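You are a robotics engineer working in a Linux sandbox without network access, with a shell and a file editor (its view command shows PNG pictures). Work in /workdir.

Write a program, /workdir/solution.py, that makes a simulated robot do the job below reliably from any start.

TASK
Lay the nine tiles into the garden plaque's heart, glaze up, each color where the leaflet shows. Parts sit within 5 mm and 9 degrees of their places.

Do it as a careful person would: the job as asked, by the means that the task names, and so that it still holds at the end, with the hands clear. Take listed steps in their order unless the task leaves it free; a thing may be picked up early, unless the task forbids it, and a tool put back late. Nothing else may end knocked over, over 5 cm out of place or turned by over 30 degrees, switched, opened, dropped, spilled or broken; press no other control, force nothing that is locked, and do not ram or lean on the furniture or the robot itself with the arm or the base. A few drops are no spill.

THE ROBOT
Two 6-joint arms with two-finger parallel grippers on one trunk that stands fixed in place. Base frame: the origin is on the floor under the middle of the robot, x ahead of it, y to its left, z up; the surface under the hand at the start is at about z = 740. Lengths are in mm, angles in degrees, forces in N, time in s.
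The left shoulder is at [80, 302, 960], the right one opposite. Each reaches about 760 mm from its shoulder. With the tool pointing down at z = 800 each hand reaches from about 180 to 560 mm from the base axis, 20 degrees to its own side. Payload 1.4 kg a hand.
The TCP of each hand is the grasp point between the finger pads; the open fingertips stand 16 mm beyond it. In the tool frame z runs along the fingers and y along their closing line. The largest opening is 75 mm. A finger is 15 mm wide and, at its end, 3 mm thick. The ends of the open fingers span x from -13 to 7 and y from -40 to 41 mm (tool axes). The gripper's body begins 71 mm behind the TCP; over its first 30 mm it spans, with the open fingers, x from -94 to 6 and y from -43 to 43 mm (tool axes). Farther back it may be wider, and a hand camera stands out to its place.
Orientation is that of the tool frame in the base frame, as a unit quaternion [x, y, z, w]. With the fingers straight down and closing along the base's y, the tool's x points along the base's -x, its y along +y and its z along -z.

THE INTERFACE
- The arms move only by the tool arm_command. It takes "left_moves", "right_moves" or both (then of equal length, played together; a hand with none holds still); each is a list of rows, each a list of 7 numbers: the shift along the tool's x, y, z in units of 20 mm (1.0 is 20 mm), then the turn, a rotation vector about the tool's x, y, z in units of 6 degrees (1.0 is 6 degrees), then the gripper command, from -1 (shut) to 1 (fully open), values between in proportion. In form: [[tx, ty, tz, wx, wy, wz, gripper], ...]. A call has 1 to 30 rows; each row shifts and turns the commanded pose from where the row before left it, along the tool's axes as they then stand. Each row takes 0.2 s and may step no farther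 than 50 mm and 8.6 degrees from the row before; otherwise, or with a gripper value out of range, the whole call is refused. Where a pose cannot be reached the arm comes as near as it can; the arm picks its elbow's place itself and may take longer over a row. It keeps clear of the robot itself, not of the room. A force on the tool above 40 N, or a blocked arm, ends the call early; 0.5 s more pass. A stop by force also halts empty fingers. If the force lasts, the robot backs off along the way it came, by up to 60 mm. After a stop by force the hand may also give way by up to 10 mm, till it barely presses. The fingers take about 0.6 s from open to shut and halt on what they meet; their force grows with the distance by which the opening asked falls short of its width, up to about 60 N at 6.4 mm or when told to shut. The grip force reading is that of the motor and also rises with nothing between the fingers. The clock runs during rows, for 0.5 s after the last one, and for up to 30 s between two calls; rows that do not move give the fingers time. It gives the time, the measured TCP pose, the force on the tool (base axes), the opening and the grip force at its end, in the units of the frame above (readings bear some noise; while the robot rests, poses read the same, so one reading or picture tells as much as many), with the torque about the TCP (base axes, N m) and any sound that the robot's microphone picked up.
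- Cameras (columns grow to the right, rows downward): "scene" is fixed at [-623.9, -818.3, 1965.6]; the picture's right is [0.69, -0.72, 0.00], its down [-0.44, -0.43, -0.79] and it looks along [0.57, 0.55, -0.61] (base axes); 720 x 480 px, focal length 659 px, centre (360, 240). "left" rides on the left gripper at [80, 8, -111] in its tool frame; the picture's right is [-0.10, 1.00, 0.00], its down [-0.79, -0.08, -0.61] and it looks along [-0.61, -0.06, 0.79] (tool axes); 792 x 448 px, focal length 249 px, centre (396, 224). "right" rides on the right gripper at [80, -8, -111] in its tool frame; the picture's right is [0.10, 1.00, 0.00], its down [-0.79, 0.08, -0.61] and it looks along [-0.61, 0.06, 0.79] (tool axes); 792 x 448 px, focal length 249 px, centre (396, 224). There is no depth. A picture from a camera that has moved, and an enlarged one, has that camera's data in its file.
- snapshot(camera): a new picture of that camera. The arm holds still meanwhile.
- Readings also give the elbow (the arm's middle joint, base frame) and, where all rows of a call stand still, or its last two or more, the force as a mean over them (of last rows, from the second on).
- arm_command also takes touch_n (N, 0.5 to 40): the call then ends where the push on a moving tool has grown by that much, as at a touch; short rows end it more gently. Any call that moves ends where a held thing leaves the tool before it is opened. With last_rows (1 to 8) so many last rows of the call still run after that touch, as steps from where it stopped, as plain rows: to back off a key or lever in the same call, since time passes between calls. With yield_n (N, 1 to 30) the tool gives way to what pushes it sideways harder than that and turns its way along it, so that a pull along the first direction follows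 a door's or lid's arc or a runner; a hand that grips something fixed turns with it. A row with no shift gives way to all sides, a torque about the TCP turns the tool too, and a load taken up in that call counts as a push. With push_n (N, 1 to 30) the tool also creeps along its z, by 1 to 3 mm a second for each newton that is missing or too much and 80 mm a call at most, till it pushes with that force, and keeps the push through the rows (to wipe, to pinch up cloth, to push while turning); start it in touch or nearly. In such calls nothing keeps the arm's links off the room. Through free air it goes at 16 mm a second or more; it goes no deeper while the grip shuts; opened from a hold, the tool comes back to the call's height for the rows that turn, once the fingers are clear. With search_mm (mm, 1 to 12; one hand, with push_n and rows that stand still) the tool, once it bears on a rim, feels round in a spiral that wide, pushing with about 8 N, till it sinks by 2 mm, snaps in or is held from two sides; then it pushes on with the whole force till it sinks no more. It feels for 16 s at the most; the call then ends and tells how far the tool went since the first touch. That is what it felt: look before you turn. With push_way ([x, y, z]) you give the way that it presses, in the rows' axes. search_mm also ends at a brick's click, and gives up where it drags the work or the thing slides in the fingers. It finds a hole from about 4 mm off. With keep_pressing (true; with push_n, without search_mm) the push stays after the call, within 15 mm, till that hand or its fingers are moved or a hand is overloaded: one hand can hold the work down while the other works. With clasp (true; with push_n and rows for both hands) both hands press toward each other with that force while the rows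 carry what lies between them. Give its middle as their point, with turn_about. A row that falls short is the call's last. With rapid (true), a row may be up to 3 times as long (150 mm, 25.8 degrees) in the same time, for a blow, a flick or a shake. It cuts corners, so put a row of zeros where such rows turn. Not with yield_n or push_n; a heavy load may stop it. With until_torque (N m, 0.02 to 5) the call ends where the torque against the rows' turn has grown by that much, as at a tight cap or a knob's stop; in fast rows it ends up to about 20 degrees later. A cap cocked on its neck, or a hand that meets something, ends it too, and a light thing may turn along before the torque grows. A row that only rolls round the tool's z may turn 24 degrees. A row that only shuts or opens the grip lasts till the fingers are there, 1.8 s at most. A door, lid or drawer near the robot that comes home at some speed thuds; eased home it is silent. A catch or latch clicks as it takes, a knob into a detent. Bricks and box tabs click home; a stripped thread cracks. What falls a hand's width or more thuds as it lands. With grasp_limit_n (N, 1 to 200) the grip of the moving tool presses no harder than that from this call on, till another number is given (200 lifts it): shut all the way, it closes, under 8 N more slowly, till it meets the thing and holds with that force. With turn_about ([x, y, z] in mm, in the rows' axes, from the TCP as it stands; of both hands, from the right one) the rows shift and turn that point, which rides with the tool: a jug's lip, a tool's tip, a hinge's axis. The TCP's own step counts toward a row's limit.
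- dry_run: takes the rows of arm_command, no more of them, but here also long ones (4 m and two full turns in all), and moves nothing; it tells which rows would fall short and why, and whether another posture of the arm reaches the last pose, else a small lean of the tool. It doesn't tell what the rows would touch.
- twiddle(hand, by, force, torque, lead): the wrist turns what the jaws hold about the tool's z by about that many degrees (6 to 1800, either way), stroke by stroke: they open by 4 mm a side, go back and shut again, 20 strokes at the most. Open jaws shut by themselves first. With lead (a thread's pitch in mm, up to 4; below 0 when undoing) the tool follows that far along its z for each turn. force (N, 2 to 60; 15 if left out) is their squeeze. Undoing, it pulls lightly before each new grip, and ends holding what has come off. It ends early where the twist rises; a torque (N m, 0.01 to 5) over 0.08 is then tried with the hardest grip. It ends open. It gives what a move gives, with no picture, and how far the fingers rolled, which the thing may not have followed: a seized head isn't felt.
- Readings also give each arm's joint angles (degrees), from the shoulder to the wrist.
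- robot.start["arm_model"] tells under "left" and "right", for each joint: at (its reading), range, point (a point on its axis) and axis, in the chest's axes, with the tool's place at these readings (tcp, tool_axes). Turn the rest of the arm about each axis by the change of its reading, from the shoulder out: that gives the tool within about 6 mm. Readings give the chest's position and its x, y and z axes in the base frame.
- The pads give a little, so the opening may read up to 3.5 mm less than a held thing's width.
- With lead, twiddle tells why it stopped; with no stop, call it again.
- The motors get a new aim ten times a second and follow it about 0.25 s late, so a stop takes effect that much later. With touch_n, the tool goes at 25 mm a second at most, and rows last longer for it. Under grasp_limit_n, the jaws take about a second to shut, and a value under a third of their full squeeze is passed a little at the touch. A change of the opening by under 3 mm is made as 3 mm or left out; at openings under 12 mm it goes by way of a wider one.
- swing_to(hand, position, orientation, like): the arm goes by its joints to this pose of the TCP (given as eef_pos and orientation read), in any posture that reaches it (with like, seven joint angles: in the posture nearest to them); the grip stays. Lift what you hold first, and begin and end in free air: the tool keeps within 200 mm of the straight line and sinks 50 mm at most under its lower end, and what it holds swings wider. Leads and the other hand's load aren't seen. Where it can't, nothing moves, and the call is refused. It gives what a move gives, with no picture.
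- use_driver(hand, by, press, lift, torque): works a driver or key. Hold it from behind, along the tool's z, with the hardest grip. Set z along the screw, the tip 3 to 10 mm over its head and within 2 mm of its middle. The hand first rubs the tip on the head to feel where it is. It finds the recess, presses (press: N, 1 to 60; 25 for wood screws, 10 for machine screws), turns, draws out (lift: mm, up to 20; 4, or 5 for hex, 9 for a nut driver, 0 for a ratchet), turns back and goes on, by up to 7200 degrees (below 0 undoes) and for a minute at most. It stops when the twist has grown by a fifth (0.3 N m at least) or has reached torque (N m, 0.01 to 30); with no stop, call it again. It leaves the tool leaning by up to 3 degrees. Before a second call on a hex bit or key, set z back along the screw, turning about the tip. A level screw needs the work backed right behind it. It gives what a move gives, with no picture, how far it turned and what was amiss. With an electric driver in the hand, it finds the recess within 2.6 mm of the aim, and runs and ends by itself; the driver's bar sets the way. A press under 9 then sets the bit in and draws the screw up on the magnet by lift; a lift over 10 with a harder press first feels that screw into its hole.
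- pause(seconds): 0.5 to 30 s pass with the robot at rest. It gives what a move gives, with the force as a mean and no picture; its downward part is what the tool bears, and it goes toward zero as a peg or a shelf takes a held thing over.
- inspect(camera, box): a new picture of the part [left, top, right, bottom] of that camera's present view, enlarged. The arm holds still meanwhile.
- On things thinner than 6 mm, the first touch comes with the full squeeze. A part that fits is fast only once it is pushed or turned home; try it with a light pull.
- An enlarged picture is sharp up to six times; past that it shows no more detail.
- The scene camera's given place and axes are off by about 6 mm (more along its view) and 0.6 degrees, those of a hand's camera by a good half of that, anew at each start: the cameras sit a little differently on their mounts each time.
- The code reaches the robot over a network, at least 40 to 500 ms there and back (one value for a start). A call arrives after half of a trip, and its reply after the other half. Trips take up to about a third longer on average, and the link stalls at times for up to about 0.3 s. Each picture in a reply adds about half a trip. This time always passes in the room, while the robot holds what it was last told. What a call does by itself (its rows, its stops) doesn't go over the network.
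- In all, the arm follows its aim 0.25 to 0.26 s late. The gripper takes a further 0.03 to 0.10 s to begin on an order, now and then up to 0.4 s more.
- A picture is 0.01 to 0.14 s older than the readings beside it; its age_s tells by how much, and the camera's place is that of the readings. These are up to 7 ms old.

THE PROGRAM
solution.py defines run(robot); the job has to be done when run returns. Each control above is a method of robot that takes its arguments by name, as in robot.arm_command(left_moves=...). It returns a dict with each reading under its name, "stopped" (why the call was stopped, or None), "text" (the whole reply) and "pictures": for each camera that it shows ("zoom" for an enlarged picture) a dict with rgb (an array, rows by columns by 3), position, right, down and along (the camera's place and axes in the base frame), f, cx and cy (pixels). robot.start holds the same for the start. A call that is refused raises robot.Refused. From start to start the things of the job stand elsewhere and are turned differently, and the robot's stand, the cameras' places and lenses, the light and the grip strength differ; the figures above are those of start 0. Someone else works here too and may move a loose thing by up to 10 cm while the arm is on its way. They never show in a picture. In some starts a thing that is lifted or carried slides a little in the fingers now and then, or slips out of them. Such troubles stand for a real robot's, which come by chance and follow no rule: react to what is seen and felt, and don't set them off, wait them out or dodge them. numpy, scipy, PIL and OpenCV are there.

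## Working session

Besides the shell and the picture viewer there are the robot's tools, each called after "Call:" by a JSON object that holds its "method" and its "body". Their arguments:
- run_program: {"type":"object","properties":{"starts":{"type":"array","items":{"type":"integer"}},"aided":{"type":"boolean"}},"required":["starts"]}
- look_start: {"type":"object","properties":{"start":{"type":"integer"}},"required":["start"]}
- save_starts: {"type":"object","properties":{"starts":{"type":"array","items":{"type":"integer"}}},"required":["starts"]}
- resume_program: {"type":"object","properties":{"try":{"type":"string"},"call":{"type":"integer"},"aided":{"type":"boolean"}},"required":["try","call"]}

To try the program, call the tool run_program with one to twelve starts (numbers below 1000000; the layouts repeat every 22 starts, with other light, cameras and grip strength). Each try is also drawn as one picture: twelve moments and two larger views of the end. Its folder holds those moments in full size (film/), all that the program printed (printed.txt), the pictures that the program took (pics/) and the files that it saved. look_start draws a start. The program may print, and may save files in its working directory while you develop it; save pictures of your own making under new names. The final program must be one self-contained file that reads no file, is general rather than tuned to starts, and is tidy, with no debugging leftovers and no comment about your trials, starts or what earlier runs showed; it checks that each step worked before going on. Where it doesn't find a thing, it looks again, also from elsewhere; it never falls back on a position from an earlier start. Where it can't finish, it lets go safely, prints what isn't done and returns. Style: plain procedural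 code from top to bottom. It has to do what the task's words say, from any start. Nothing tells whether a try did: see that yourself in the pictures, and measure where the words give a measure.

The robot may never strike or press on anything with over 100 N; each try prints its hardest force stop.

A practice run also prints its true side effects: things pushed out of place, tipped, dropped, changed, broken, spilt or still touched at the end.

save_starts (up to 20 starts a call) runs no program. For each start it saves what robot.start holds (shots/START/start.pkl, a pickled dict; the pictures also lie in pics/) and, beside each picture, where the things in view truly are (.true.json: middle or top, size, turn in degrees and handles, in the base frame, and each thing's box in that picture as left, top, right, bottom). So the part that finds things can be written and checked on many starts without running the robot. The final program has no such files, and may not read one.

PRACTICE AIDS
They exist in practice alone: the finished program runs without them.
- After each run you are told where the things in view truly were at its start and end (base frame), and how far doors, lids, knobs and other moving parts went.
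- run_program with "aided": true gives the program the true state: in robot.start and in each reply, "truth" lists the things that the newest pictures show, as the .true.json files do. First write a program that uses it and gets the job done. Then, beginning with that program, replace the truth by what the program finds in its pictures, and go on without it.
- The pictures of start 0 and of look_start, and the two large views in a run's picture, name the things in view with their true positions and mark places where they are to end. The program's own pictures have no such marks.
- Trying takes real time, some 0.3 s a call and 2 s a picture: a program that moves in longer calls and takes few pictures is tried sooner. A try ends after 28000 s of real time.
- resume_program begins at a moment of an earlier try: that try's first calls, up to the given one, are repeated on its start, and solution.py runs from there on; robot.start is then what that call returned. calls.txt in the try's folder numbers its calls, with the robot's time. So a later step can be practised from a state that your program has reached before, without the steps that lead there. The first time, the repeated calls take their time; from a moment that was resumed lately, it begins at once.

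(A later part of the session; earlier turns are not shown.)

```bash
cd /workdir; cat src/HEAD.txt src/a_core.py src/b_vision.py
```

```text
"""Lay the nine tiles into the garden plaque's heart, glaze up, as the leaflet shows.

The arms are soft and their readings are off, so the hand cameras lead. The program fits edge models of the fingers,
the plaque and the tiles to their pictures: first to calibrate each arm and to find the tiles, then before every grip
and every release. A tile is pinched by the top of its sides, put down and taken anew if the first grip cannot lay it,
lined up just above its place and let go. Every tile is then looked at where it lies, and pushed or laid again if need
be. After a setback, such as a tile that has slipped or been moved, the hands are cleared and the tile is sought again.

Lengths are in mm and angles in degrees. A frame or pose is a 4 x 4 matrix, in the base frame unless stated.
"""
from contextlib import suppress
from copy import copy
from functools import partial
from itertools import product
from types import SimpleNamespace as Record

import cv2
import numpy as np
from scipy.optimize import least_squares, minimize
from scipy.spatial import ConvexHull
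from scipy.spatial.distance import cdist
from scipy.spatial.transform import Rotation

TABLE = 740.0
UP = np.array([0.0, 0.0, 1.0])


# ---------------------------------------------------------------- frames

def pose(position=(0, 0, 0), turn=(0, 0, 0)):
    frame = np.eye(4)
    frame[:3, :3] = cv2.Rodrigues(np.radians(np.asarray(turn, float)))[0]
    frame[:3, 3] = position
    return frame


def apply(frame, points):
    return points @ frame[:3, :3].T + frame[:3, 3]


def inverse(frame):
    return np.linalg.inv(frame)


def nudged(frame, step):
    """The frame shifted by step[:3] and turned about its own origin by step[3:], in base axes."""
    moved = pose(turn=step[3:]) @ frame
    moved[:3, 3] = frame[:3, 3] + step[:3]
    return moved


def shifted(frame, shift):
    return pose(shift) @ frame


def between(a, b):
    """The step that nudges frame a onto frame b."""
    turn = Rotation.from_matrix(b[:3, :3] @ a[:3, :3].T).as_rotvec(degrees=True)
    return np.r_[b[:3, 3] - a[:3, 3], turn]


def direction(angle):
    return np.array([np.cos(np.radians(angle)), np.sin(np.radians(angle)), 0.0])


def bearing(vector):
    return np.degrees(np.arctan2(vector[1], vector[0]))


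def tool_pose(position, heading, lean):
    """Fingers down, closing across the heading, their tips leaning out along it."""
    return pose(position, (0, 0, heading)) @ pose(turn=(0, 180 - lean, 0))


# ---------------------------------------------------------------- arm kinematics

SIDE = {"left": 1, "right": -1}
UPPER_ARM, FOREARM, CRANK = 264.0, np.hypot(245, 60), np.arctan2(60, 245)
JOINT_LOW = np.array([-148, -88, 27, -88, 2, -118])
JOINT_HIGH = np.array([173, 118, 160, 88, 178, 118])
# The robot keeps its hands' outermost points, given in the tool frame, clear of its stand's front and top.
BULGES, STAND_FRONT, STAND_TOP = np.array([(80.0, 0, -100), (-80, 40, -50), (-80, -40, -50)]), 195.0, 905.0


def shoulder(hand):
    return np.array([60.0, 300.0 * SIDE[hand], 960.0])


def forward(hand, q):
    s = SIDE[hand]
    frame = pose(shoulder(hand), (0, 0, -s * q[0]))
    for position, turn in (((20, 0, 0), (0, q[1] - 90, 0)), ((UPPER_ARM, 0, 0), (0, q[2], 0)),
                           ((245, 0, 60), (0, q[3], 0)), ((74, 0, 0), (0, 0, s * (q[4] - 90))),
                           ((166.3, 0, 0), (-s * q[5], 0, 0)), ((0, 0, -44), (0, 90, 0))):
        frame = frame @ pose(position, turn)
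    return frame


def backward(hand, tool):
    """Joint angles for a tool pose; out of reach, those of the stretched arm."""
    s = SIDE[hand]
    x, y, z = tool[:3, :3].T
    wrist = tool[:3, 3] - 166.3 * z - 44 * x - shoulder(hand)
    heading = bearing(wrist)
    out, across = direction(heading), direction(heading + 90)
    pitch = np.arctan2(-z[2], z @ out)
    under = -np.sin(pitch) * out - np.cos(pitch) * UP
    reach, height = wrist @ out - 20 - 74 * np.cos(pitch), wrist[2] + 74 * np.sin(pitch)
    bend = np.arccos(np.clip((reach ** 2 + height ** 2 - UPPER_ARM ** 2 - FOREARM ** 2)
                             / (2 * UPPER_ARM * FOREARM), -1, 1))
    raised = np.arctan2(height, reach) + np.arctan2(FOREARM * np.sin(bend), UPPER_ARM + FOREARM * np.cos(bend))
    return np.r_[-s * heading, np.degrees([np.pi / 2 - raised, bend + CRANK, pitch + raised - bend - CRANK,
                                           np.pi / 2 + s * np.arcsin(np.clip(z @ across, -1, 1)),
                                           -s * np.arctan2(-under @ y, under @ x)])]


def tool_at(arm, q):
    """Where the tool truly is at these joint readings, by the arm's calibration."""
    return nudged(shifted(forward(arm.hand, q + arm.zero), arm.stand), arm.drift)


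def joints_at(arm, tool):
    return backward(arm.hand, shifted(nudged(tool, -arm.drift), -arm.stand)) - arm.zero


def strain(arm, tool):
    """How awkward the pose is: near a limit, stretched, or like one that has failed; infinite out of reach."""
    q, bulges = joints_at(arm, tool), apply(tool, BULGES)
    elbow = min(q[2], q[2] + arm.zero[2])
    room = np.maximum(bulges[:, 0] - STAND_FRONT, bulges[:, 2] - STAND_TOP).min()
    spare = min((q - JOINT_LOW).min(), (JOINT_HIGH - q).min(), elbow - JOINT_LOW[2], room / 1.5 + 2)
    failures = sum(np.exp(-(((tool - failed) / (0.4, 0.4, 0.4, 25)) ** 2).sum()) for failed in arm.failures)
    return np.inf if spare < 2 or failures > 2.2 else max(0, 16 - spare) / 5 + max(0, 58 - elbow) / 8 + 5 * failures


# ---------------------------------------------------------------- shapes

UNIT, GROUT, THICK, ROUNDING, FOOT = 54.0, 1.0, 15.0, 0.9, 1.35
RADIUS, RIM, FLOOR, TIP, PLAY = 120.0, 18.0, 12.0, 94.5, 0.35
PAD, CORNER = np.array([2.0, 0.0, 13.0]), np.array([6.5, 0.0, 15.6])
FINGERTIP = pose(CORNER)


def arc(centre, radius, start, end, step):
    angles = np.radians(np.linspace(start, end, round((end - start) / step) + 1))
    return np.asarray(centre) + radius * np.c_[np.cos(angles), np.sin(angles)]


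def sector(centre, start, end):
    return np.vstack([[centre], arc(centre, 1, start, end, 7.5)])


# The leaflet's pattern in its order of laying, in tile units along the heart's straight sides from its tip.
PATTERN = {
    "green": [(1, 0), (2, 0), (2, 1)],
    "blue": [(0, 0), (1, 0), (2, 1), (1, 1)],
    "teal": [(0, 0), (1, 1), (1, 2), (0, 2)],
    "white": [(1, 1), (2, 1), (2, 2), (1, 2)],
    "red": sector((1, 2), 90, 180),
    "pink": sector((1, 2), 0, 90),
    "purple": sector((2, 1), -90, -45),
    "yellow": sector((2, 1), -45, 0),
    "orange": sector((2, 1), 0, 90),
}


def normals_of(outline):
    along = np.roll(outline, -1, 0) - outline
    return np.c_[along[:, 1], -along[:, 0]] / np.linalg.norm(along, axis=1)[:, None]


def inset(outline, by):
    normal = normals_of(outline)
    before = np.roll(normal, 1, 0)
    return outline - by * (normal + before) / (1 + (normal * before).sum(1))[:, None]


def at_height(outline, z):
    return np.c_[outline, np.full(len(outline), z)]


def prism(outline, low, high):
    return np.vstack([at_height(outline, low), at_height(outline, high)])


def hull_planes(points):
    return np.unique(ConvexHull(points).equations.round(5), axis=0)


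def edge_points(a, b, spacing, faces=(UP, UP), needed=0, rounding=0.0):
    """Rows along an edge: point, tangent, its two faces' normals, how many must face the camera, and its radius."""
    a, b = np.asarray(a, float), np.asarray(b, float)
    length = np.linalg.norm(b - a)
    count = max(1, round(length / spacing))
    return [np.r_[a + (b - a) * (k + 0.5) / count, (b - a) / length, faces[0], faces[1], needed, rounding]
            for k in range(count)]


def ring_edges(outline, z, spacing, faces, needed, rounding=0.0):
    return [row for a, b, pair in zip(outline, np.roll(outline, -1, 0), faces)
            for row in edge_points((*a, z), (*b, z), spacing, pair, needed, rounding)]


def wall_edges(outline, low, high, spacing, facing, rounding=0.0):
    """The edges of a prism, or with facing -1 those of a recess."""
    normals = facing * at_height(normals_of(outline), 0)
    return (ring_edges(outline, high, spacing, [(n, UP) for n in normals], 1, rounding)
            + ring_edges(outline, low, spacing, [(n, -facing * UP) for n in normals], 1 + (facing < 0), rounding))


def outline_points(outline, spacing):
    """Points round the edge of a tile's glaze, and the outward normals there."""
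    faces = [(normal, UP) for normal in at_height(normals_of(outline), 0)]
    rows = np.array(ring_edges(outline, THICK / 2, spacing, faces, 0))
    return rows[:, :3], rows[:, 6:9]


def tile_edges(outline, side):
    """The rounded edges of the glazed body and those of its bare foot, as seen from the glaze or (-1) from the back."""
    normals, core, foot = at_height(normals_of(outline), 0), inset(outline, ROUNDING), inset(outline, 0.8)
    low, high = FOOT + ROUNDING - THICK / 2, THICK / 2 - ROUNDING
    rows = ring_edges(core, high, 2.5, [(n, UP) for n in normals], 1, ROUNDING)
    if side > 0:
        rows += ring_edges(core, low, 2.5, [(n, -UP) for n in normals], 1, ROUNDING)
        rows += ring_edges(foot, -THICK / 2, 4, [[0.85 * n - 0.53 * UP] * 2 for n in normals], 1)
    else:
        rows += ring_edges(foot, -THICK / 2, 2.5, [(n, -UP) for n in normals], 1)
        rows += ring_edges(foot, FOOT - THICK / 2, 4, [(n, n) for n in normals], 1)
    for corner, normal, before in zip(core, normals, np.roll(normals, 1, 0)):
        if normal @ before < 0.9:
            rows += edge_points((*corner, low), (*corner, high), 2.5, (normal, before), 1, ROUNDING)
    return np.array(rows)


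def rests_of(outline, symmetry):
    """The frames in which a tile can rest on a level at height 0: glaze up, glaze down, and standing on a side."""
    rests = [pose(THICK / 2 * UP), pose(THICK / 2 * UP, (180, 0, 0))]
    for a, b, normal in zip(outline, np.roll(outline, -1, 0), normals_of(outline)):
        if a @ (b - a) < 0 < b @ (b - a) and (bearing(normal) + 1) % 360 < 360 / symmetry:
            rests.append(pose(a @ normal * UP, (90, 0, 0)) @ pose(turn=(0, 0, -90 - bearing(normal))))
    return rests


def make_tile(name):
    """A tile about its centre of mass; place is where it belongs in the plaque's frame."""
    outline = inset(UNIT * np.array(PATTERN[name], float), GROUT)
    moments = cv2.moments(outline.astype(np.float32))
    middle = np.array([moments["m10"], moments["m01"]]) / moments["m00"]
    outline = outline - middle
    corners = prism(outline, -THICK / 2, THICK / 2)
    turns = [turn for turn in (0, 90, 180, 270)
             if cdist(apply(pose(turn=(0, 0, turn)), corners), corners).min(1).max() < 0.5]
    return Record(name=name, outline=outline, corners=corners, planes=hull_planes(corners), turns=turns,
                  edges=tile_edges(outline, 1), back_edges=tile_edges(outline, -1),
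                  brim=outline_points(outline, 4)[0], rests=rests_of(outline, len(turns)),
                  place=pose((*(middle - TIP / 2 ** 0.5), FLOOR + THICK / 2)), radius=(moments["m00"] / np.pi) ** 0.5,
                  height=THICK / 2, pose=None, laid=False, lost=True, steps=0, nudges=0, pulls=0)


def settled(tile, frame, level):
    """The frame let down on the level, in the nearest attitude in which the tile can rest."""
    rest = max(tile.rests, key=lambda rest: rest[2, :3] @ frame[2, :3])
    return pose((*frame[:2, 3], level), (0, 0, bearing((frame @ inverse(rest))[:3, 0]))) @ rest


def standing(tile):
    return abs(tile.pose[2, 2]) < 0.5


def footprint(tile, frame):
    corners = apply(frame, tile.corners)[:, :2]
    return corners[ConvexHull(corners).vertices]


def turned_like(tile, frame, model):
    """Of the frames in which the tile looks the same, the one that is turned most like the model."""
    frames = [frame @ pose(turn=(0, 0, turn)) for turn in tile.turns]
    return max(frames, key=lambda same: same[:3, 0] @ model[:3, 0])


def make_plaque():
    lobe = arc((2, 1), 1, -90, 90, 5)
    heart = inset(UNIT * np.vstack([[(0, 0)], lobe, lobe[-2::-1, ::-1]]), -PLAY) - TIP / 2 ** 0.5
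    disc = arc((0, 0), RADIUS, 0, 357, 3)
    return Record(name="plaque", outline=heart, corners=prism(disc[::4], 0, RIM), height=0.0, radius=RADIUS,
                  planes=hull_planes(prism(disc[::4], 0, FLOOR - 1)), pose=pose(TABLE * UP), lost=False,
                  edges=np.array(wall_edges(heart, FLOOR, RIM, 4, -1) + wall_edges(disc, 0, RIM, 6, 1)))


def make_fingers(width):
    """The fingers' outline as their own camera sees it, in the tool frame."""
    y = width / 2
    lines = np.array([[(6.5, y + 2.65, 14), (6.5, y + 7, -10)], [(4.5, y, 15.6), (-3, y, 15.6)],
                      [(-5, y, 14.8), (-13, y, 6.8)]])
    rows = [row for s in (1, -1) for a, b in lines * (1, s, 1) for row in edge_points(a, b, 0.7)]
    return Record(name="fingers", edges=np.array(rows), pose=np.eye(4))


def hand_hulls(width):
    """Convex pieces that enclose the fingers and the gripper's body, in the tool frame."""
    def ring(s, z, back, thick):
        return [(x, s * (width / 2 + y), z) for x in (back, 7.5) for y in (-0.7, thick)]

    hulls = [ring(s, 16.7, -5, 3.2) + ring(s, -12, -33, 8) for s in (1, -1)]
    hulls += [ring(s, -12, -33, 8) + ring(s, -66, -88, 34) + ring(s, -76, -94, 34) for s in (1, -1)]
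    hulls.append([(x, y, z) for x in (-96, 8) for y in (-54, 54) for z in (-62, -125)])
    return [np.array(hull, float) for hull in hulls]


# ---------------------------------------------------------------- seeing

# Hue, its tolerance, and the least saturation of each glaze and of the tiles' bare backs.
HUES = {"red": (357, 16, 0.2), "orange": (20, 18, 0.15), "yellow": (47, 18, 0.15), "green": (138, 30, 0.33),
        "teal": (189, 20, 0.2), "blue": (222, 24, 0.2), "purple": (262, 28, 0.15), "pink": (333, 24, 0.08),
        "clay": (38, 22, 0.04)}
SAME_SHAPE = (("red", "pink", "orange"), ("purple", "yellow"))
ANY_TURN, SLIGHT_TURN = range(0, 360, 6), range(-9, 10, 3)
SEEN, SURE = 0.62, 0.8

# How far a fit may move a thing or a camera, in mm along and degrees about the base axes.
LEVEL = np.array([1, 1, 1e-3, 1e-3, 1e-3, 1])
FREE = np.array([1, 1, 1, 2, 2, 2])
FIXED = np.full(6, 1e-3)
CALIBRATED = np.array([2.5, 2.5, 2.5, 0.4, 0.4, 0.4])


def make_view(picture, camera, tool=None, width=None):
    """A picture with its camera; free marks the pixels that the hand does not cover."""
    view = Record(image=np.array(picture["rgb"], np.uint8), f=picture["f"], camera=camera, distances=None,
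                  centre=np.array([picture["cx"], picture["cy"]]) - 0.5, creases=True)
    view.free = np.zeros(view.image.shape[:2], np.uint8)
    view.free[3:-3, 3:-3] = 1
    for hull in hand_hulls(width) if tool is not None else ():
        pixels = project(view, apply(tool, hull))[0]
        cv2.fillConvexPoly(view.free, cv2.convexHull(pixels.round().astype(np.int32)), 0)
    return view


def project(view, points):
    local = (points - view.camera[:3, 3]) @ view.camera[:3, :3]
    depth = np.maximum(local[:, 2], 1.0)
    return view.f * local[:, :2] / depth[:, None] + view.centre, depth


def at_level(view, pixel, z):
    ray = view.camera[:3, :3] @ np.r_[(pixel - view.centre) / view.f, 1]
    return view.camera[:3, 3] + ray * (z - view.camera[2, 3]) / ray[2]


def look_up(image, pixels):
    grid = pixels.clip(-9, 9999).astype(np.float32).reshape(len(pixels), -1, 2)
    return np.float32(cv2.remap(image, grid, None, cv2.INTER_LINEAR)).reshape(pixels.shape[:-1] + image.shape[2:])


def inside(outline, points):
    a, b = outline[None], np.roll(outline, -1, 0)[None]
    x, y = points[:, :1], points[:, 1:2]
    crosses = (a[..., 1] > y) != (b[..., 1] > y)
    at = a[..., 0] + (y - a[..., 1]) * (b[..., 0] - a[..., 0]) / np.where(crosses, b[..., 1] - a[..., 1], 1)
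    return (crosses & (x < at)).sum(1) % 2 == 1


def hidden(body, eye, points):
    """Which of the points the body hides from the eye."""
    back = inverse(body.pose)
    eye, points = apply(back, eye), apply(back, points)
    start = points @ body.planes[:, :3].T + body.planes[:, 3] - 0.3
    rate = (eye - points) @ body.planes[:, :3].T
    t = -start / np.where(np.abs(rate) < 1e-9, 1e-9, rate)
    covered = np.where(rate < 0, t, 0).max(1).clip(0) < np.where(rate >= 0, t, 1).min(1).clip(None, 1)
    if body.name == "plaque":
        low = points[:, 2] < RIM - 1
        rim = points[low] + (eye - points[low]) * ((RIM - points[low, 2]) / (eye[2] - points[low, 2]))[:, None]
        covered[low] = (np.hypot(*rim[:, :2].T) < RADIUS - 1) & ~inside(body.outline, rim)
    return covered


def sunk(tile, others):
    """Whether the tile's pose has it reach into the plaque or into another tile."""
    core = apply(tile.pose, np.vstack([tile.brim * (0.8, 0.8, z) for z in (-0.55, 0.55)]))
    return any(hidden(other, tile.pose[:3, 3] + 500 * UP * (other.name == "plaque"), core).any()
               for other in others if other is not tile and not other.lost)


def in_sight(view, points, others):
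    """Which of the points are in the picture, and hidden neither by the hand nor by one of the bodies."""
    pixels, depth = project(view, points)
    seen = (depth > 20) & (look_up(view.free, pixels) > 0)
    for other in others:
        if other.pose is not None and seen.any():
            seen[seen] = ~hidden(other, view.camera[:3, 3], points[seen])
    return seen


def mostly_shown(view, tile, others):
    return in_sight(view, apply(tile.pose, tile.brim), [other for other in others if other is not tile]).mean() > 0.6


def facing_edges(view, body, frame):
    """The edges that face the camera, rounded ones at the line where they show; creases show both their faces."""
    eye = apply(inverse(frame), view.camera[:3, 3])
    rows = (body.back_edges if body.name in PATTERN and eye[2] < -THICK / 2 else body.edges).copy()
    ray = eye - rows[:, :3]
    ray /= np.linalg.norm(ray, axis=1)[:, None]
    seen = sum((ray * rows[:, k:k + 3]).sum(1) > 0.03 for k in (6, 9))
    crease, grazed = rows[:, 6:9] + rows[:, 9:12], np.cross(rows[:, 3:6], ray)
    outward = np.where(seen[:, None] == 1, grazed * np.sign((grazed * crease).sum(1))[:, None], crease)
    rows[:, :3] += rows[:, 13:] * outward / (np.linalg.norm(outward, axis=1)[:, None] + 1e-9)
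    return rows[(seen >= rows[:, 12]) & (view.creases | (seen < 2))]


def visible_edges(view, body, others):
    rows = facing_edges(view, body, body.pose)
    others = [other for other in others if other is not body or body.name == "plaque"]
    return rows[in_sight(view, apply(body.pose, rows[:, :3]), others)]


def edge_geometry(view, frame, rows):
    """Edge points in space and in the picture, their normals there, and pixels along these per mm of shift."""
    points = apply(frame, rows[:, :3])
    pixels, depth = project(view, points)
    along = project(view, points + 0.5 * rows[:, 3:6] @ frame[:3, :3].T)[0] - pixels
    normal = along[:, ::-1] * (1, -1) / (np.linalg.norm(along, axis=1)[:, None] + 1e-9)
    slope = np.c_[normal * view.f, -(normal * (pixels - view.centre)).sum(1)] / depth[:, None]
    return points, pixels, normal, slope @ view.camera[:3, :3].T


def find_edges(view, pixels, normal, window):
    """Offset along each normal to the likeliest colour step, and how clear that step is."""
    offsets = np.arange(-np.ceil(window) - 5, np.ceil(window) + 6)
    line = pixels[:, None] + normal[:, None] * offsets[None, :, None]
    along = normal[:, None, ::-1] * (-1, 1)
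    profile = sum(look_up(view.image, line + k * along) for k in range(-2, 3)) / 5
    rise = np.linalg.norm(profile[:, 2:] - profile[:, :-2], axis=2) / 2
    rise = rise[:, 3:-3] - 0.8 * np.minimum(rise[:, :-6], rise[:, 6:])
    before, peak, after, offsets = rise[:, :-2], rise[:, 1:-1], rise[:, 2:], offsets[5:-5]
    merit = ((peak >= before) & (peak > after) & (peak > 1.5)) * peak / (np.abs(peak) + 6)
    merit *= np.exp(-2 * (offsets / window) ** 2)
    row, best = np.arange(len(pixels)), merit.argmax(1)
    a, b, c = before[row, best], peak[row, best], after[row, best]
    fine = np.clip(0.5 * (a - c) / np.minimum(a - 2 * b + c, -1e-6), -0.5, 0.5)
    return offsets[best] + fine, (merit[row, best] > 0) * b / (np.abs(b) + 3)


def fit(view, bodies, spreads, camera_spread, others, windows):
    """Move the camera and the bodies onto the picture's edges; spreads say how far each may be off (mm, degrees)."""
    start = [view.camera] + [body.pose for body in bodies]
    prior = 1 / np.concatenate([camera_spread, *spreads]) ** 2
    for window in windows:
        matches = []
        for k, body in enumerate(bodies):
            rows = visible_edges(view, body, others)
            if len(rows):
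                _, pixels, normal, _ = edge_geometry(view, body.pose, rows)
                offset, weight = find_edges(view, pixels, normal, window)
                matches.append((k, rows, pixels + offset[:, None] * normal, weight))
        scale = max(0.6, window / 4)
        for _ in range(3):
            now = [view.camera] + [body.pose for body in bodies]
            stiffness = np.diag(prior)
            pull = prior * np.concatenate([between(a, b) for a, b in zip(now, start)])
            for k, rows, found, weight in matches:
                points, pixels, normal, slope = edge_geometry(view, bodies[k].pose, rows)
                miss = ((found - pixels) * normal).sum(1)
                weight = weight / (1 + (miss / scale) ** 2) ** 2 / (4 * scale ** 2)
                levers = [np.c_[slope, np.radians(np.cross(points - frame[:3, 3], slope))]
                          for frame in (view.camera, bodies[k].pose)]
                jacobian, columns = np.c_[-levers[0], levers[1]], np.r_[0:6, 6 * k + 6:6 * k + 12]
                stiffness[np.ix_(columns, columns)] += (jacobian.T * weight) @ jacobian
                pull[columns] += jacobian.T @ (weight * miss)
            steps = np.linalg.solve(stiffness, pull).reshape(-1, 6)
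            view.camera = nudged(view.camera, steps[0])
            for body, step in zip(bodies, steps[1:]):
                body.pose = nudged(body.pose, step)


def narrowing(view, point, reach):
    """Search windows in pixels that narrow down from reach mm at the point."""
    widest = min(30.0, reach * view.f / project(view, point[None])[1][0])
    return np.geomspace(max(widest, 4), 2, 3 + int(widest > 6) + int(widest > 12))


def support(view, body, others, clear=0.3):
    """The share of the body's visible edges that the picture bears out; less where few are visible."""
    rows = visible_edges(view, body, others)
    if len(rows) == 0:
        return 0.0
    _, pixels, normal, slope = edge_geometry(view, body.pose, rows)
    offset, weight = find_edges(view, pixels, normal, 3)
    good = (np.abs(offset) < np.maximum(1.0, 0.4 * np.linalg.norm(slope, axis=1))) & (weight > clear)
    return good.sum() / max(len(rows), min(45, 0.18 * len(body.edges)))


def edge_distances(view):
    """For each of twelve directions, every pixel's distance to an edge that faces that way, in eighths of a pixel."""
    if view.distances is None:
        smooth = cv2.GaussianBlur(np.float32(view.image), (0, 0), 0.9)
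        gx, gy = cv2.Sobel(smooth, -1, 1, 0), cv2.Sobel(smooth, -1, 0, 1)
        strongest = np.argmax(gx ** 2 + gy ** 2, axis=2)[..., None]
        gx, gy = (np.take_along_axis(g, strongest, 2)[..., 0] for g in (gx, gy))
        edges = cv2.Canny(gx.astype(np.int16), gy.astype(np.int16), 14, 30, L2gradient=True) > 0
        angle = np.degrees(np.arctan2(gy, gx))
        blanks = (np.uint8(~edges | (np.abs((angle - a + 90) % 180 - 90) > 18)) for a in range(0, 180, 15))
        view.distances = [np.uint8(8 * cv2.distanceTransform(blank, cv2.DIST_L2, 3).clip(0, 31)) for blank in blanks]
    return view.distances


def slide(view, body, frames, reach, slack):
    """Slide the body's outline in each frame over the view; gives (score, its origin's pixel, frame), best first."""
    middle = project(view, frames[0][None, :3, 3])[0][0]
    corner = middle.round().astype(int)
    span = int(np.abs(project(view, apply(frames[0], body.edges[:, :3]))[0] - middle).max().clip(0, 300) * 1.5)
    half = span + reach
    cut = np.array([[1.0, 0, half - corner[0]], [0, 1, half - corner[1]]])
    merits, unseen = np.uint8(250 * np.exp(-(np.arange(256) / 8 / slack) ** 2)), 75
    maps = [cv2.warpAffine(np.where(view.free, merits[distances], np.uint8(unseen)), cut, (2 * half + 1,) * 2,
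                           flags=cv2.INTER_NEAREST, borderValue=unseen) for distances in edge_distances(view)]
    found = []
    for frame in frames:
        rows = facing_edges(view, body, frame)
        _, pixels, normal, _ = edge_geometry(view, frame, rows[::1 + len(rows) // 90])
        ways = np.round(bearing(normal.T) / 15).astype(int) % 12
        places = (pixels - corner + span).round().clip(0, 2 * span).astype(int)
        score = np.zeros((2 * reach + 1,) * 2, np.uint16)
        for way, (x, y) in zip(ways, places):
            score += maps[way][y:y + 2 * reach + 1, x:x + 2 * reach + 1]
        _, best, _, where = cv2.minMaxLoc(score)
        found.append((best / len(ways), project(view, frame[None, :3, 3])[0][0] + where - reach, frame))
    return sorted(found, key=lambda item: -item[0])
```

```bash
cd /workdir; cat src/c_find.py
```

```text
def likeness(colours, name, pale=1.0):
    """How well RGB colours suit the named thing, from 0 to 1; a saturation above pale will do for any glaze."""
    hue, saturation, value = np.moveaxis(cv2.cvtColor(colours / np.float32(255), cv2.COLOR_RGB2HSV), -1, 0)
    if name == "plaque":
        return np.clip((0.2 - saturation) / 0.08, 0, 1) * (value > 0.3) * (value < 0.85)
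    if name == "white":
        return np.clip((0.2 - saturation) / 0.08, 0, 1) * np.clip((value - 0.35) / 0.45, 0, 1)
    middle, width, palest = HUES[name]
    off = np.abs((hue - middle + 180) % 360 - 180)
    suits = np.clip(2 - 2 * off / width, 0, 1) * np.clip((saturation - min(pale, palest)) / 0.1, 0, 1) * (value > 0.2)
    return suits * (saturation < 0.24) if name == "clay" else suits


def likely_spots(view, body, count, colour=None):
    """Frames on the table where a patch of the body's size and colour stands out, each with its merit."""
    x, y = np.meshgrid(np.arange(150, 870, 4.0), np.arange(-720, 720, 4.0))
    points = np.stack([x, y, np.full(x.shape, TABLE + THICK - 3)], -1)
    pixels, depth = project(view, points.reshape(-1, 3))
    pixels = pixels.reshape(*x.shape, 2)
    seen = (look_up(view.free, pixels) > 0) & (depth.reshape(x.shape) > 20)
    patch = np.float32(likeness(look_up(view.image, pixels), colour or body.name) * seen)
    inner, outer = (cv2.GaussianBlur(patch, (0, 0), body.radius * k / 4) for k in (0.5, 1.3))
    merit = inner - outer
    spots = []
    for _ in range(count):
        _, best, _, (column, row) = cv2.minMaxLoc(merit)
        if best > 0.04:
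            spots.append((best, pose((*points[row, column, :2], TABLE + body.height))))
        cv2.circle(merit, (column, row), int(body.radius * 0.4), 0, -1)
    return spots


def silhouette(view, points):
    corners = project(view, points)[0].clip(-2000, 3000).round().astype(np.int32)
    return cv2.fillConvexPoly(np.zeros_like(view.free), cv2.convexHull(corners), 1) & view.free > 0


def share_of(view, mask, name):
    colours = view.image[mask]
    return likeness(colours[None, ::1 + len(colours) // 2000], name, 0.2).mean() if len(colours) else 0.0


def facing_side(view, tile):
    """Which face of the tile the camera sees, 1 the glazed or -1 the bare one, and where in the picture."""
    side = np.sign(apply(inverse(tile.pose), view.camera[:3, 3])[2])
    return side, silhouette(view, apply(tile.pose, at_height(tile.outline, side * THICK / 2)))


def wrong_side_up(view, tile):
    """Whether the picture plainly shows clay where the pose has glaze, or the reverse; glare shows neither."""
    side, face = facing_side(view, tile)
    clay, glaze = share_of(view, face, "clay"), share_of(view, face, tile.name)
    wrong = glaze > 0.5 and clay < 0.3 if side < 0 else clay > 0.55 and (glaze < 0.3 or tile.name == "white")
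    return wrong and not standing(tile)


def colour_match(view, tile):
    """From 0.3 to 1, how well the tile shows its own glaze, and bare clay where it should."""
    if wrong_side_up(view, tile) or not mostly_shown(view, tile, []):
        return 0.3
    side, face = facing_side(view, tile)
    back = face & (side < 0)
    glazed = silhouette(view, apply(tile.pose, tile.corners)) & ~back
    names = next((names for names in SAME_SHAPE if tile.name in names), [tile.name])
    shares = {name: share_of(view, glazed, name) for name in names}
    if max(shares, key=shares.get) != tile.name:
        return 0.3
    return min(1.0, 0.3 + 2 * shares[tile.name] + 0.4 * share_of(view, back, "clay"))


def search(view, body, frame, turns, reach, settle=np.asarray):
    """The frame turned, settled, and slid level by up to reach mm to where the view suggests the body; best first."""
    scale = view.f / project(view, frame[None, :3, 3])[1][0]
    frames = [settle(nudged(frame, np.r_[0, 0, 0, 0, 0, turn])) for turn in turns]
    slack = max(1.5, turns.step * body.radius * scale / 100)
    found = slide(view, body, frames, int(min(reach * scale, 110)) + 2, slack)
    return [shifted(frame, at_level(view, pixel, frame[2, 3]) - frame[:3, 3]) for _, pixel, frame in found]


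def best_fit(view, tile, frames, spread, camera_spread, others, windows):
    """Fit the tile from each of the frames; leaves it and the camera at the best fit and gives its support."""
    given, best = view.camera, (0.0, view.camera, tile.pose)
    for frame in frames:
        view.camera, tile.pose = given, frame
        fit(view, [tile], [spread], camera_spread, others, windows)
        score = support(view, tile, others) * (0.75 if sunk(tile, others) else 1)
        best = max(best, (score, view.camera, tile.pose), key=lambda item: item[0])
    score, view.camera, tile.pose = best
    return score


def best_camera(view, plaque, cameras, spread, others, windows):
    """Fit the camera to the plaque from each pose until one suits; leaves it at the best and gives its support."""
    best = (0.0, view.camera)
    for view.camera in cameras:
        fit(view, [plaque], [FIXED], spread, others, windows)
        best = max(best, (support(view, plaque, others), view.camera), key=lambda item: item[0])
        if best[0] > 0.88:
            break
    score, view.camera = best
    return score


def cameras_near(view, plaque):
    """Poses that the camera may have if it is up to some 15 mm off."""
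    given = view.camera
    yield given
    for rise in 0, 5, -5, 10, -10:
        view.camera = raised = shifted(given, rise * UP)
        yield plaque.pose @ inverse(search(view, plaque, plaque.pose, range(0, 1, 2), 15)[0]) @ raised


def cameras_anywhere(view, plaque):
    """Poses that the camera may have against a plaque that lies anywhere on the table."""
    given = view.camera
    for tilt in (0, 0), (3, 0), (-3, 0), (0, 3), (0, -3), (4, 4), (-4, -4), (4, -4), (-4, 4):
        view.camera = tilted = nudged(given, np.r_[0, 0, 0, tilt, 0])
        spots = [spot for _, spot in likely_spots(view, plaque, 2)] + [plaque.pose] * plaque.lost
        spots = [search(view, plaque, spot, ANY_TURN, 110)[0] for spot in spots]
        for frame in [frame for spot in spots for frame in search(view, plaque, spot, ANY_TURN, 30)[:2]]:
            yield plaque.pose @ inverse(frame) @ tilted


def find_plaque(view, plaque, riders):
    """Search the whole view for the plaque with the tiles that lie in it; gives the support and where it appears."""
    given, laden = view.camera, copy(plaque)
    for tile in riders:
        glaze = apply(inverse(plaque.pose) @ tile.pose, at_height(inset(tile.outline, 0.5), 0))[:, :2]
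        laden.edges = np.vstack([laden.edges, *ring_edges(glaze, FLOOR + THICK + 0.4, 4, [(UP, UP)] * len(glaze), 0)])
    cameras = cameras_anywhere(view, laden)
    score = best_camera(view, laden, cameras, [20, 20, 15, 4, 4, 4], [plaque, *riders], (20, 16, 12, 8, 5, 3, 2))
    found = given @ inverse(view.camera) @ plaque.pose
    return score, pose((*found[:2, 3], TABLE), (0, 0, bearing(found[:3, 0])))
```

```bash
cd /workdir; cat src/d_move.py src/e_learn.py src/e_map.py
```

```text
# ---------------------------------------------------------------- moving

SAFE = TABLE + 125.0
OPEN = 75.0
FRICTION = np.array([0, 0.95, 0, 0.35, 0, 0])


class Setback(Exception):
    """A step did not go as planned."""


def stated_camera(picture):
    frame = pose(picture["position"])
    frame[:3, :3] = Rotation.from_matrix(np.c_[picture["right"], picture["down"], picture["along"]]).as_matrix()
    return frame


def make_arm(robot, hand):
    q = np.delete(robot.start["arm_model"][hand]["at"], 2)
    mount = inverse(forward(hand, q)) @ stated_camera(robot.start["pictures"][hand])
    return Record(hand=hand, q=q, aim=q, command=forward(hand, q), grip=1.0, width=OPEN, parked=False, held=None,
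                  hold=None, zero=np.zeros(6), stand=np.zeros(3), drift=np.zeros(6), mount=mount, sightings=[],
                  gains=np.ones(3), goal=None, failures=[])


def tool_of(arm):
    return tool_at(arm, arm.q)


def jacobian(arm, q, hold=np.eye(4)):
    """Shift and turn of a frame that rides on the tool, per degree of each joint."""
    here = tool_at(arm, q) @ hold
    return np.array([between(here, tool_at(arm, q + 0.1 * unit) @ hold) / 0.1 for unit in np.eye(6)]).T


def take_readings(arm, reply):
    """The joint readings are coarse, so the TCP reading refines them."""
    arm.q = np.delete(reply[arm.hand + "_joint angles"], 2)
    slope = jacobian(arm, arm.q)[:3]
    miss = reply[arm.hand + "_eef_pos"] - forward(arm.hand, arm.q)[:3, 3]
    arm.q = arm.q + slope.T @ np.linalg.solve(slope @ slope.T + 25 * np.eye(3), miss)
    arm.width = reply[arm.hand + "_gripper_width"]


def row_to(arm, frame):
    """The row from the commanded pose to the frame, rounded as the robot rounds it so that no error piles up."""
    step = between(np.eye(4), inverse(arm.command) @ frame)
    shift, turn = step[:3].round(1), step[3:].round(2)
    arm.command = arm.command @ pose(shift, turn)
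    return [*(shift / 20).tolist(), *(turn / 6).tolist(), float(arm.grip)]


def send(cell, arm, aims, **options):
    """Command the joint aims one after the other, in rows short enough for the interface."""
    rows = []
    for aim in aims:
        step = between(arm.command, forward(arm.hand, aim))
        count = int(max(np.linalg.norm(step[:3]) / 45, np.linalg.norm(step[3:]) / 7.8)) + 1
        rows += [row_to(arm, forward(arm.hand, q)) for q in np.linspace(arm.aim, aim, count + 1)[1:]]
        arm.aim = aim
    for first in range(0, len(rows), 30):
        reply = cell.robot.arm_command(**{arm.hand + "_moves": rows[first:first + 30]}, **options)
        take_readings(arm, reply)
        if reply["stopped"] or "out of reach" in reply["text"]:
            for each in cell.arms:
                each.aim, each.command = each.q, forward(each.hand, each.q)
            raise Setback(f"{arm.hand} arm: {(reply['stopped'] or 'out of reach').split(';')[0]}")


def resting_aim(arm):
    """The present aim, but for the shoulder one that leaves its strong friction nothing to hold."""
    load = arm.held.radius ** 2 / 3000 if arm.held else 0
    return np.where((0, 1, 0, 0, 0, 0), arm.q - 0.05 - load, arm.aim)


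def set_fingers(cell, arm, width, **options):
    arm.grip = min(1, 2 * width / OPEN - 1)
    send(cell, arm, [arm.aim] * 3, **options)


def eased(count):
    return 0.5 - 0.5 * np.cos(np.linspace(0, np.pi, count + 1)[1:])


def swing_coordinates(arm, tool):
    """Radius, azimuth and height about the shoulder, and the tool's attitude against that azimuth."""
    offset = tool[:3, 3] - shoulder(arm.hand)
    attitude = pose(turn=(0, 0, -bearing(offset))) @ tool @ pose(turn=(0, -180, 0))
    return np.r_[np.hypot(*offset[:2]), bearing(offset), offset[2],
                 Rotation.from_matrix(attitude[:3, :3]).as_euler("ZYX", degrees=True)]


def swing_pose(arm, radius, azimuth, height, turn, lean, roll):
    """The pose at these coordinates, drawn in toward the shoulder as far as reach demands."""
    attitude = pose(turn=(0, 0, azimuth + turn)) @ pose(turn=(0, lean, 0)) @ pose(turn=(roll, 0, 0))
    centred = shifted(attitude @ pose(turn=(0, 180, 0)), shoulder(arm.hand) + height * UP)
    for shorter in np.arange(radius, radius - 300, -3.0):
        tool = shifted(centred, shorter * direction(azimuth))
        if joints_at(arm, tool)[2] + arm.zero[2] > JOINT_LOW[2]:
            break
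    return tool


def within_limits(q):
    return np.clip(q, JOINT_LOW - (0, 0, 4, 0, 0, 0), JOINT_HIGH)


def travel(cell, arm, goal):
    """Swing the tool to the goal, with its height and attitude changing evenly on the way."""
    arm.parked = False
    a, b = swing_coordinates(arm, tool_of(arm)), swing_coordinates(arm, goal)
    rows = 1.6 * np.linalg.norm((b - a) / (42, 4.5, 42, 7, 7, 7))
    stops = np.linspace(a, b, int(rows / 24) + 2)
    for a, b in zip(stops, stops[1:]):
        count = int(rows / (len(stops) - 1)) + 4
        aims = [within_limits(joints_at(arm, swing_pose(arm, *(a + (b - a) * t)))) for t in eased(count)]
        send(cell, arm, aims + aims[-1:] * 2)


def joint_steps(slope, miss, axes, joints):
    """The turns of these joints alone that undo the miss along these axes."""
    steps = np.zeros(6)
    steps[joints] = np.linalg.solve(slope[np.ix_(axes, joints)], miss[axes])
    return steps


def hoist(cell, arm, goal, hold=np.eye(4)):
    """Take a frame that rides on the tool a short way to the goal; the elbow, which would stick and slip, rests."""
    q = arm.q
    for _ in range(4):
        q = q + joint_steps(jacobian(arm, q, hold), between(tool_at(arm, q) @ hold, goal), [0, 1, 2, 5], [0, 1, 3, 5])
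    start = resting_aim(arm) + np.sign(q - arm.q) * FRICTION
    aims = [within_limits(start + (q - arm.q) * t) for t in eased(int(abs(q[1] - arm.q[1]) / 1.5) + 4)]
    send(cell, arm, aims + aims[-1:])


def rise(cell, arm, height):
    """Take the TCP straight up to the height, if it is lower."""
    tool = tool_of(arm)
    if tool[2, 3] < height - 8:
        hoist(cell, arm, shifted(tool, (height - tool[2, 3]) * UP))


def trim(cell, arm, goal, hold, across, upward, rounds=8):
    """Bring a frame that rides on the tool to the goal, within so many mm across and upward.

    The light joints move it across while a shiver frees them of friction; a jolt of the shoulder sets its height.
    """
    for _ in range(rounds):
        miss, slope = between(tool_of(arm) @ hold, goal), jacobian(arm, arm.q, hold)
        resting = abs(resting_aim(arm) - arm.aim)[1] < 0.6 or upward == np.inf
        if resting and max(np.hypot(*miss[:2]), abs(miss[5])) < across and abs(miss[2]) < upward:
            return
        step = joint_steps(slope, miss, [0, 1, 2, 5], [0, 1, 3, 5])[1]
        step = np.clip(0.85 * step, -0.7, 0.7) * (abs(step * slope[2, 1]) > 0.9 * upward)
        aim = resting_aim(arm) + 0.8 * joint_steps(slope, miss - step * slope[:, 1], [0, 1, 5], [0, 3, 5])
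        jolt = 1.4 * np.sign(step) + 1.7 * step
        send(cell, arm, [within_limits(aim + (0, j, 0, 0, 0, shiver))
                         for j, shiver in ((jolt, 1), (step, -1), (step, 0.7), (step, 0))])


def anchor(cell, arm):
    """Rows are relative, so state the commanded pose outright now and then, in free air."""
    quaternion = Rotation.from_matrix(arm.command[:3, :3]).as_quat()
    with suppress(cell.robot.Refused):
        take_readings(arm, cell.robot.swing_to(hand=arm.hand, position=arm.command[:3, 3].tolist(),
                                               orientation=quaternion.tolist(), like=np.insert(arm.aim, 2, 0).tolist()))


def park(cell, arm):
    if not arm.parked:
        rise(cell, arm, SAFE)
        travel(cell, arm, tool_pose((300, 500 * SIDE[arm.hand], 950), 30 * SIDE[arm.hand], 0))
        arm.parked = True


def fly(cell, arm, goal, opening=OPEN):
    """Take the empty hand to a goal in free air, with the other arm out of its way."""
    for other in cell.arms:
        if other is not arm:
            park(cell, other)
    rise(cell, arm, SAFE)
    arm.drift, arm.grip = np.zeros(6), 2 * opening / OPEN - 1
    travel(cell, arm, goal)
    anchor(cell, arm)

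# ---------------------------------------------------------------- learning the arms

def look(cell, arm, around=None):
    """A view from the hand's camera; with points given, enlarged around them."""
    if around is None:
        picture = cell.robot.snapshot(camera=arm.hand)["pictures"][arm.hand]
    else:
        lens = cell.robot.start["pictures"][arm.hand]
        size = np.array(lens["rgb"].shape[1::-1])
        pixels = project(make_view(lens, tool_of(arm) @ arm.mount), around)[0].clip(0, size)
        half = size * np.clip(((np.ptp(pixels, axis=0) + 24) / size).max(), 0.2, 1) / 2
        middle = ((pixels.min(0) + pixels.max(0)) / 2).clip(half, size - half)
        box = [int(round(v)) for v in (*(middle - half), *(middle + half))]
        picture = cell.robot.inspect(camera=arm.hand, box=box)["pictures"]["zoom"]
    tool, balanced = tool_of(arm), np.minimum(picture["rgb"] * arm.gains + 0.5, 255)
    return make_view(dict(picture, rgb=balanced), tool @ arm.mount, tool, arm.width)


def viewpoint(target, distance, heading, lean):
    """A tool pose whose camera has the target clear of the fingers."""
    tool = tool_pose((0, 0, 0), heading, lean)
    return shifted(tool, target - apply(tool, np.array([80, 0, -111]) + distance * np.array([-0.26, 0, 0.966])))


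def sight_fingers(cell, arm):
    """Find how the camera sits on the hand from where it sees the open fingers."""
    fingers = make_fingers(arm.width)
    tips = np.array([(6, y, z) for y in (-52, 52) for z in (-8, 24)], float)
    view = look(cell, arm, apply(tool_of(arm), tips))
    view.free[3:-3, 3:-3] = 1
    tries = []
    for depth in range(-18, 19, 2):
        view.camera = shifted(arm.mount, depth * arm.mount[:3, 2])
        score, pixel, _ = slide(view, fingers, [fingers.pose], int(0.1 * view.f), 0.004 * view.f)[0]
        expected, distance = project(view, np.zeros((1, 3)))
        tries.append((score, shifted(view.camera, view.camera[:3, :2] @ (expected[0] - pixel) * distance[0] / view.f)))
    view.camera = max(tries, key=lambda item: item[0])[1]
    fit(view, [fingers], [FIXED], [3, 3, 3, 0.3, 0.3, 0.3], [], (6, 4, 3, 2))
    if support(view, fingers, [], clear=0.65) < 0.88:
        return False
    arm.mount = view.camera
    return True


def adjust(cell):
    """Fit the arms' joint offsets and the plaque's place to all its sightings; gives the miss that few exceed."""
    arms = [arm for arm in cell.arms if arm.sightings]
    spread = np.tile([3, 3, 3, 3, 3, 3, 1.5, 1.5, 1.5], len(arms))

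    def misses(x):
        cell.plaque.pose = pose((x[0], x[1], TABLE), (0, 0, x[2]))
        for arm, own in zip(arms, x[3:].reshape(-1, 9)):
            arm.zero, arm.stand = own[:6], own[6:]
        gaps = [between(tool_at(arm, q), cell.plaque.pose @ seen @ inverse(arm.mount)) / (1, 1, 1, 0.3, 0.3, 0.3)
                for arm in arms for q, seen in arm.sightings]
        return np.r_[np.ravel(gaps), x[3:] / spread]

    frame = cell.plaque.pose
    start = np.concatenate([[*frame[:2, 3], bearing(frame[:3, 0])]] + [np.r_[arm.zero, arm.stand] for arm in arms])
    for loss in "linear", "cauchy":
        start = least_squares(misses, start, loss=loss, f_scale=3, max_nfev=15).x
    return np.quantile(np.abs(misses(start)), 0.95)


def sight_plaque(cell, arm):
    """Note where the camera sees the plaque, and balance the camera's colours on its grey."""
    view = look(cell, arm)
    cell.survey.append((arm, arm.q, copy(view)))
    score, found = find_plaque(view, cell.plaque, [])
    if score < SURE:
        return False
    arm.sightings.append((arm.q, inverse(cell.plaque.pose) @ view.camera))
    floor = silhouette(view, apply(cell.plaque.pose, at_height(cell.plaque.outline, FLOOR)))
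    grey = np.median(view.image[floor], axis=0) / arm.gains
    arm.gains = grey.max() / grey
    cell.plaque.pose = found
    adjust(cell)
    return True


def calibrate(cell, arm):
    """Look at the fingers and, from several postures, at the plaque."""
    s, mounted = SIDE[arm.hand], False
    for y in (0, 150 * s, -100 * s, 350 * s):
        mounted = mounted or sight_fingers(cell, arm)
        fly(cell, arm, viewpoint(np.array([500, y, TABLE]), 350, -35 * s, 18))
        if sight_plaque(cell, arm) and mounted:
            break
    if not (mounted and arm.sightings):
        raise Setback(f"the {arm.hand} camera did not find the plaque and its own fingers")
    middle = cell.plaque.pose[:3, 3] + RIM * UP
    azimuth = bearing(middle - shoulder(arm.hand))
    for distance, turn, lean in ((400, 0, 42), (270, 55 * s, 28), (200, 0, 30), (250, -35 * s, 25), (290, 30 * s, 8)):
        fly(cell, arm, viewpoint(middle, distance, azimuth + turn, lean))
        sight_plaque(cell, arm)
    if len(arm.sightings) < 3:
        raise Setback(f"the {arm.hand} camera saw too little of the plaque")


# ---------------------------------------------------------------- mapping the table

MAP_CORNER, MAP_SHAPE = np.array([100, -800]), (848, 1600)
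CLUTTER = TABLE + 70.0


def disc(radius):
    return cv2.getStructuringElement(cv2.MORPH_ELLIPSE, (2 * radius + 1,) * 2)


def map_cells(points):
    return np.int32(points[:, :2] - MAP_CORNER + 0.5).clip(0, np.subtract(MAP_SHAPE, 1))


def heights_at(heights, points):
    return heights[tuple(map_cells(points).T)]


def clearance(heights, points):
    return (points[:, 2] - heights_at(heights, points)).min()


def relief(cell, without=None):
    """Heights of the table, the plaque and the tiles, millimetre by millimetre."""
    plaque = cell.plaque
    shapes = [(apply(plaque.pose, at_height(outline, 0)), TABLE + height)
              for outline, height in ((arc((0, 0), RADIUS, 0, 354, 6), RIM), (plaque.outline, FLOOR))]
    shapes += [(footprint(tile, tile.pose), apply(tile.pose, tile.corners)[:, 2].max())
               for tile in cell.tiles if tile is not without and tile.pose is not None]
    heights = np.full(MAP_SHAPE, TABLE, np.float32)
    for outline, height in shapes[:2] + sorted(shapes[2:], key=lambda shape: shape[1]):
        cv2.fillPoly(heights, [map_cells(outline)[:, ::-1].copy()], float(height))
    return heights


def tipped(heights, tile, frame):
    """The frame of a tile that lies on a face, let down on the relief and tipped as that makes it."""
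    side = np.sign(frame[2, 2])
    sole = np.vstack([tile.brim * (scale, scale, -side) for scale in (0.9, 0.6, 0.3)])
    for _ in range(2):
        points = apply(frame, sole)
        under = np.c_[points[:, :2] - frame[:2, 3], heights_at(heights, points)]
        planes = ConvexHull(np.vstack([under, -UP])).equations
        normal, offset = np.split(min(planes[planes[:, 2] > 0.01], key=lambda plane: -plane[3] / plane[2]), [3])
        tilt = np.degrees(np.cross(side * frame[:3, 2], normal)).clip(-30, 30)
        frame = nudged(frame, np.r_[0, 0, (THICK / 2 - offset) / max(normal[2], 0.7) - frame[2, 3], tilt])
    return frame


def obstacles(cell, without):
    """Heights that the hand has to stay above: the relief with a margin, and whatever else may stand there."""
    clutter = cv2.dilate(cv2.erode(np.uint8(~cell.charted), disc(3)), disc(5))
    clutter = cv2.resize(clutter, MAP_SHAPE[::-1], interpolation=cv2.INTER_NEAREST)
    return np.maximum(cv2.dilate(relief(cell, without), disc(4)), clutter * np.float32(CLUTTER))


def chart(cell, views):
    """Note, in squares of 4 mm, where the views show bare table or where the plaque or a tile lies."""
    shape = cell.charted.shape
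    points = at_height(4.0 * np.indices(shape).reshape(2, -1).T + MAP_CORNER + 2, TABLE)
    known = heights_at(cv2.dilate(relief(cell), disc(20)), points) > TABLE
    offsets = points - cell.plaque.pose[:3, 3]
    around = ~known & (np.linalg.norm(offsets, axis=1) < 2.5 * RADIUS) & (offsets[:, 0] < RADIUS)
    for view in views:
        pixels, depth = project(view, points)
        pixels = pixels.reshape(*shape, 2)
        seen = (look_up(view.free, pixels).ravel() > 0) & (depth > 20)
        colours = look_up(cv2.blur(view.image, (3, 3)), pixels).reshape(-1, 3) + 1
        tints = colours / colours.sum(1)[:, None]
        if (seen & around).sum() > 1000:
            known |= seen & (np.linalg.norm(tints - np.median(tints[seen & around], axis=0), axis=1) < 0.03)
    cell.charted |= known.reshape(shape)
```

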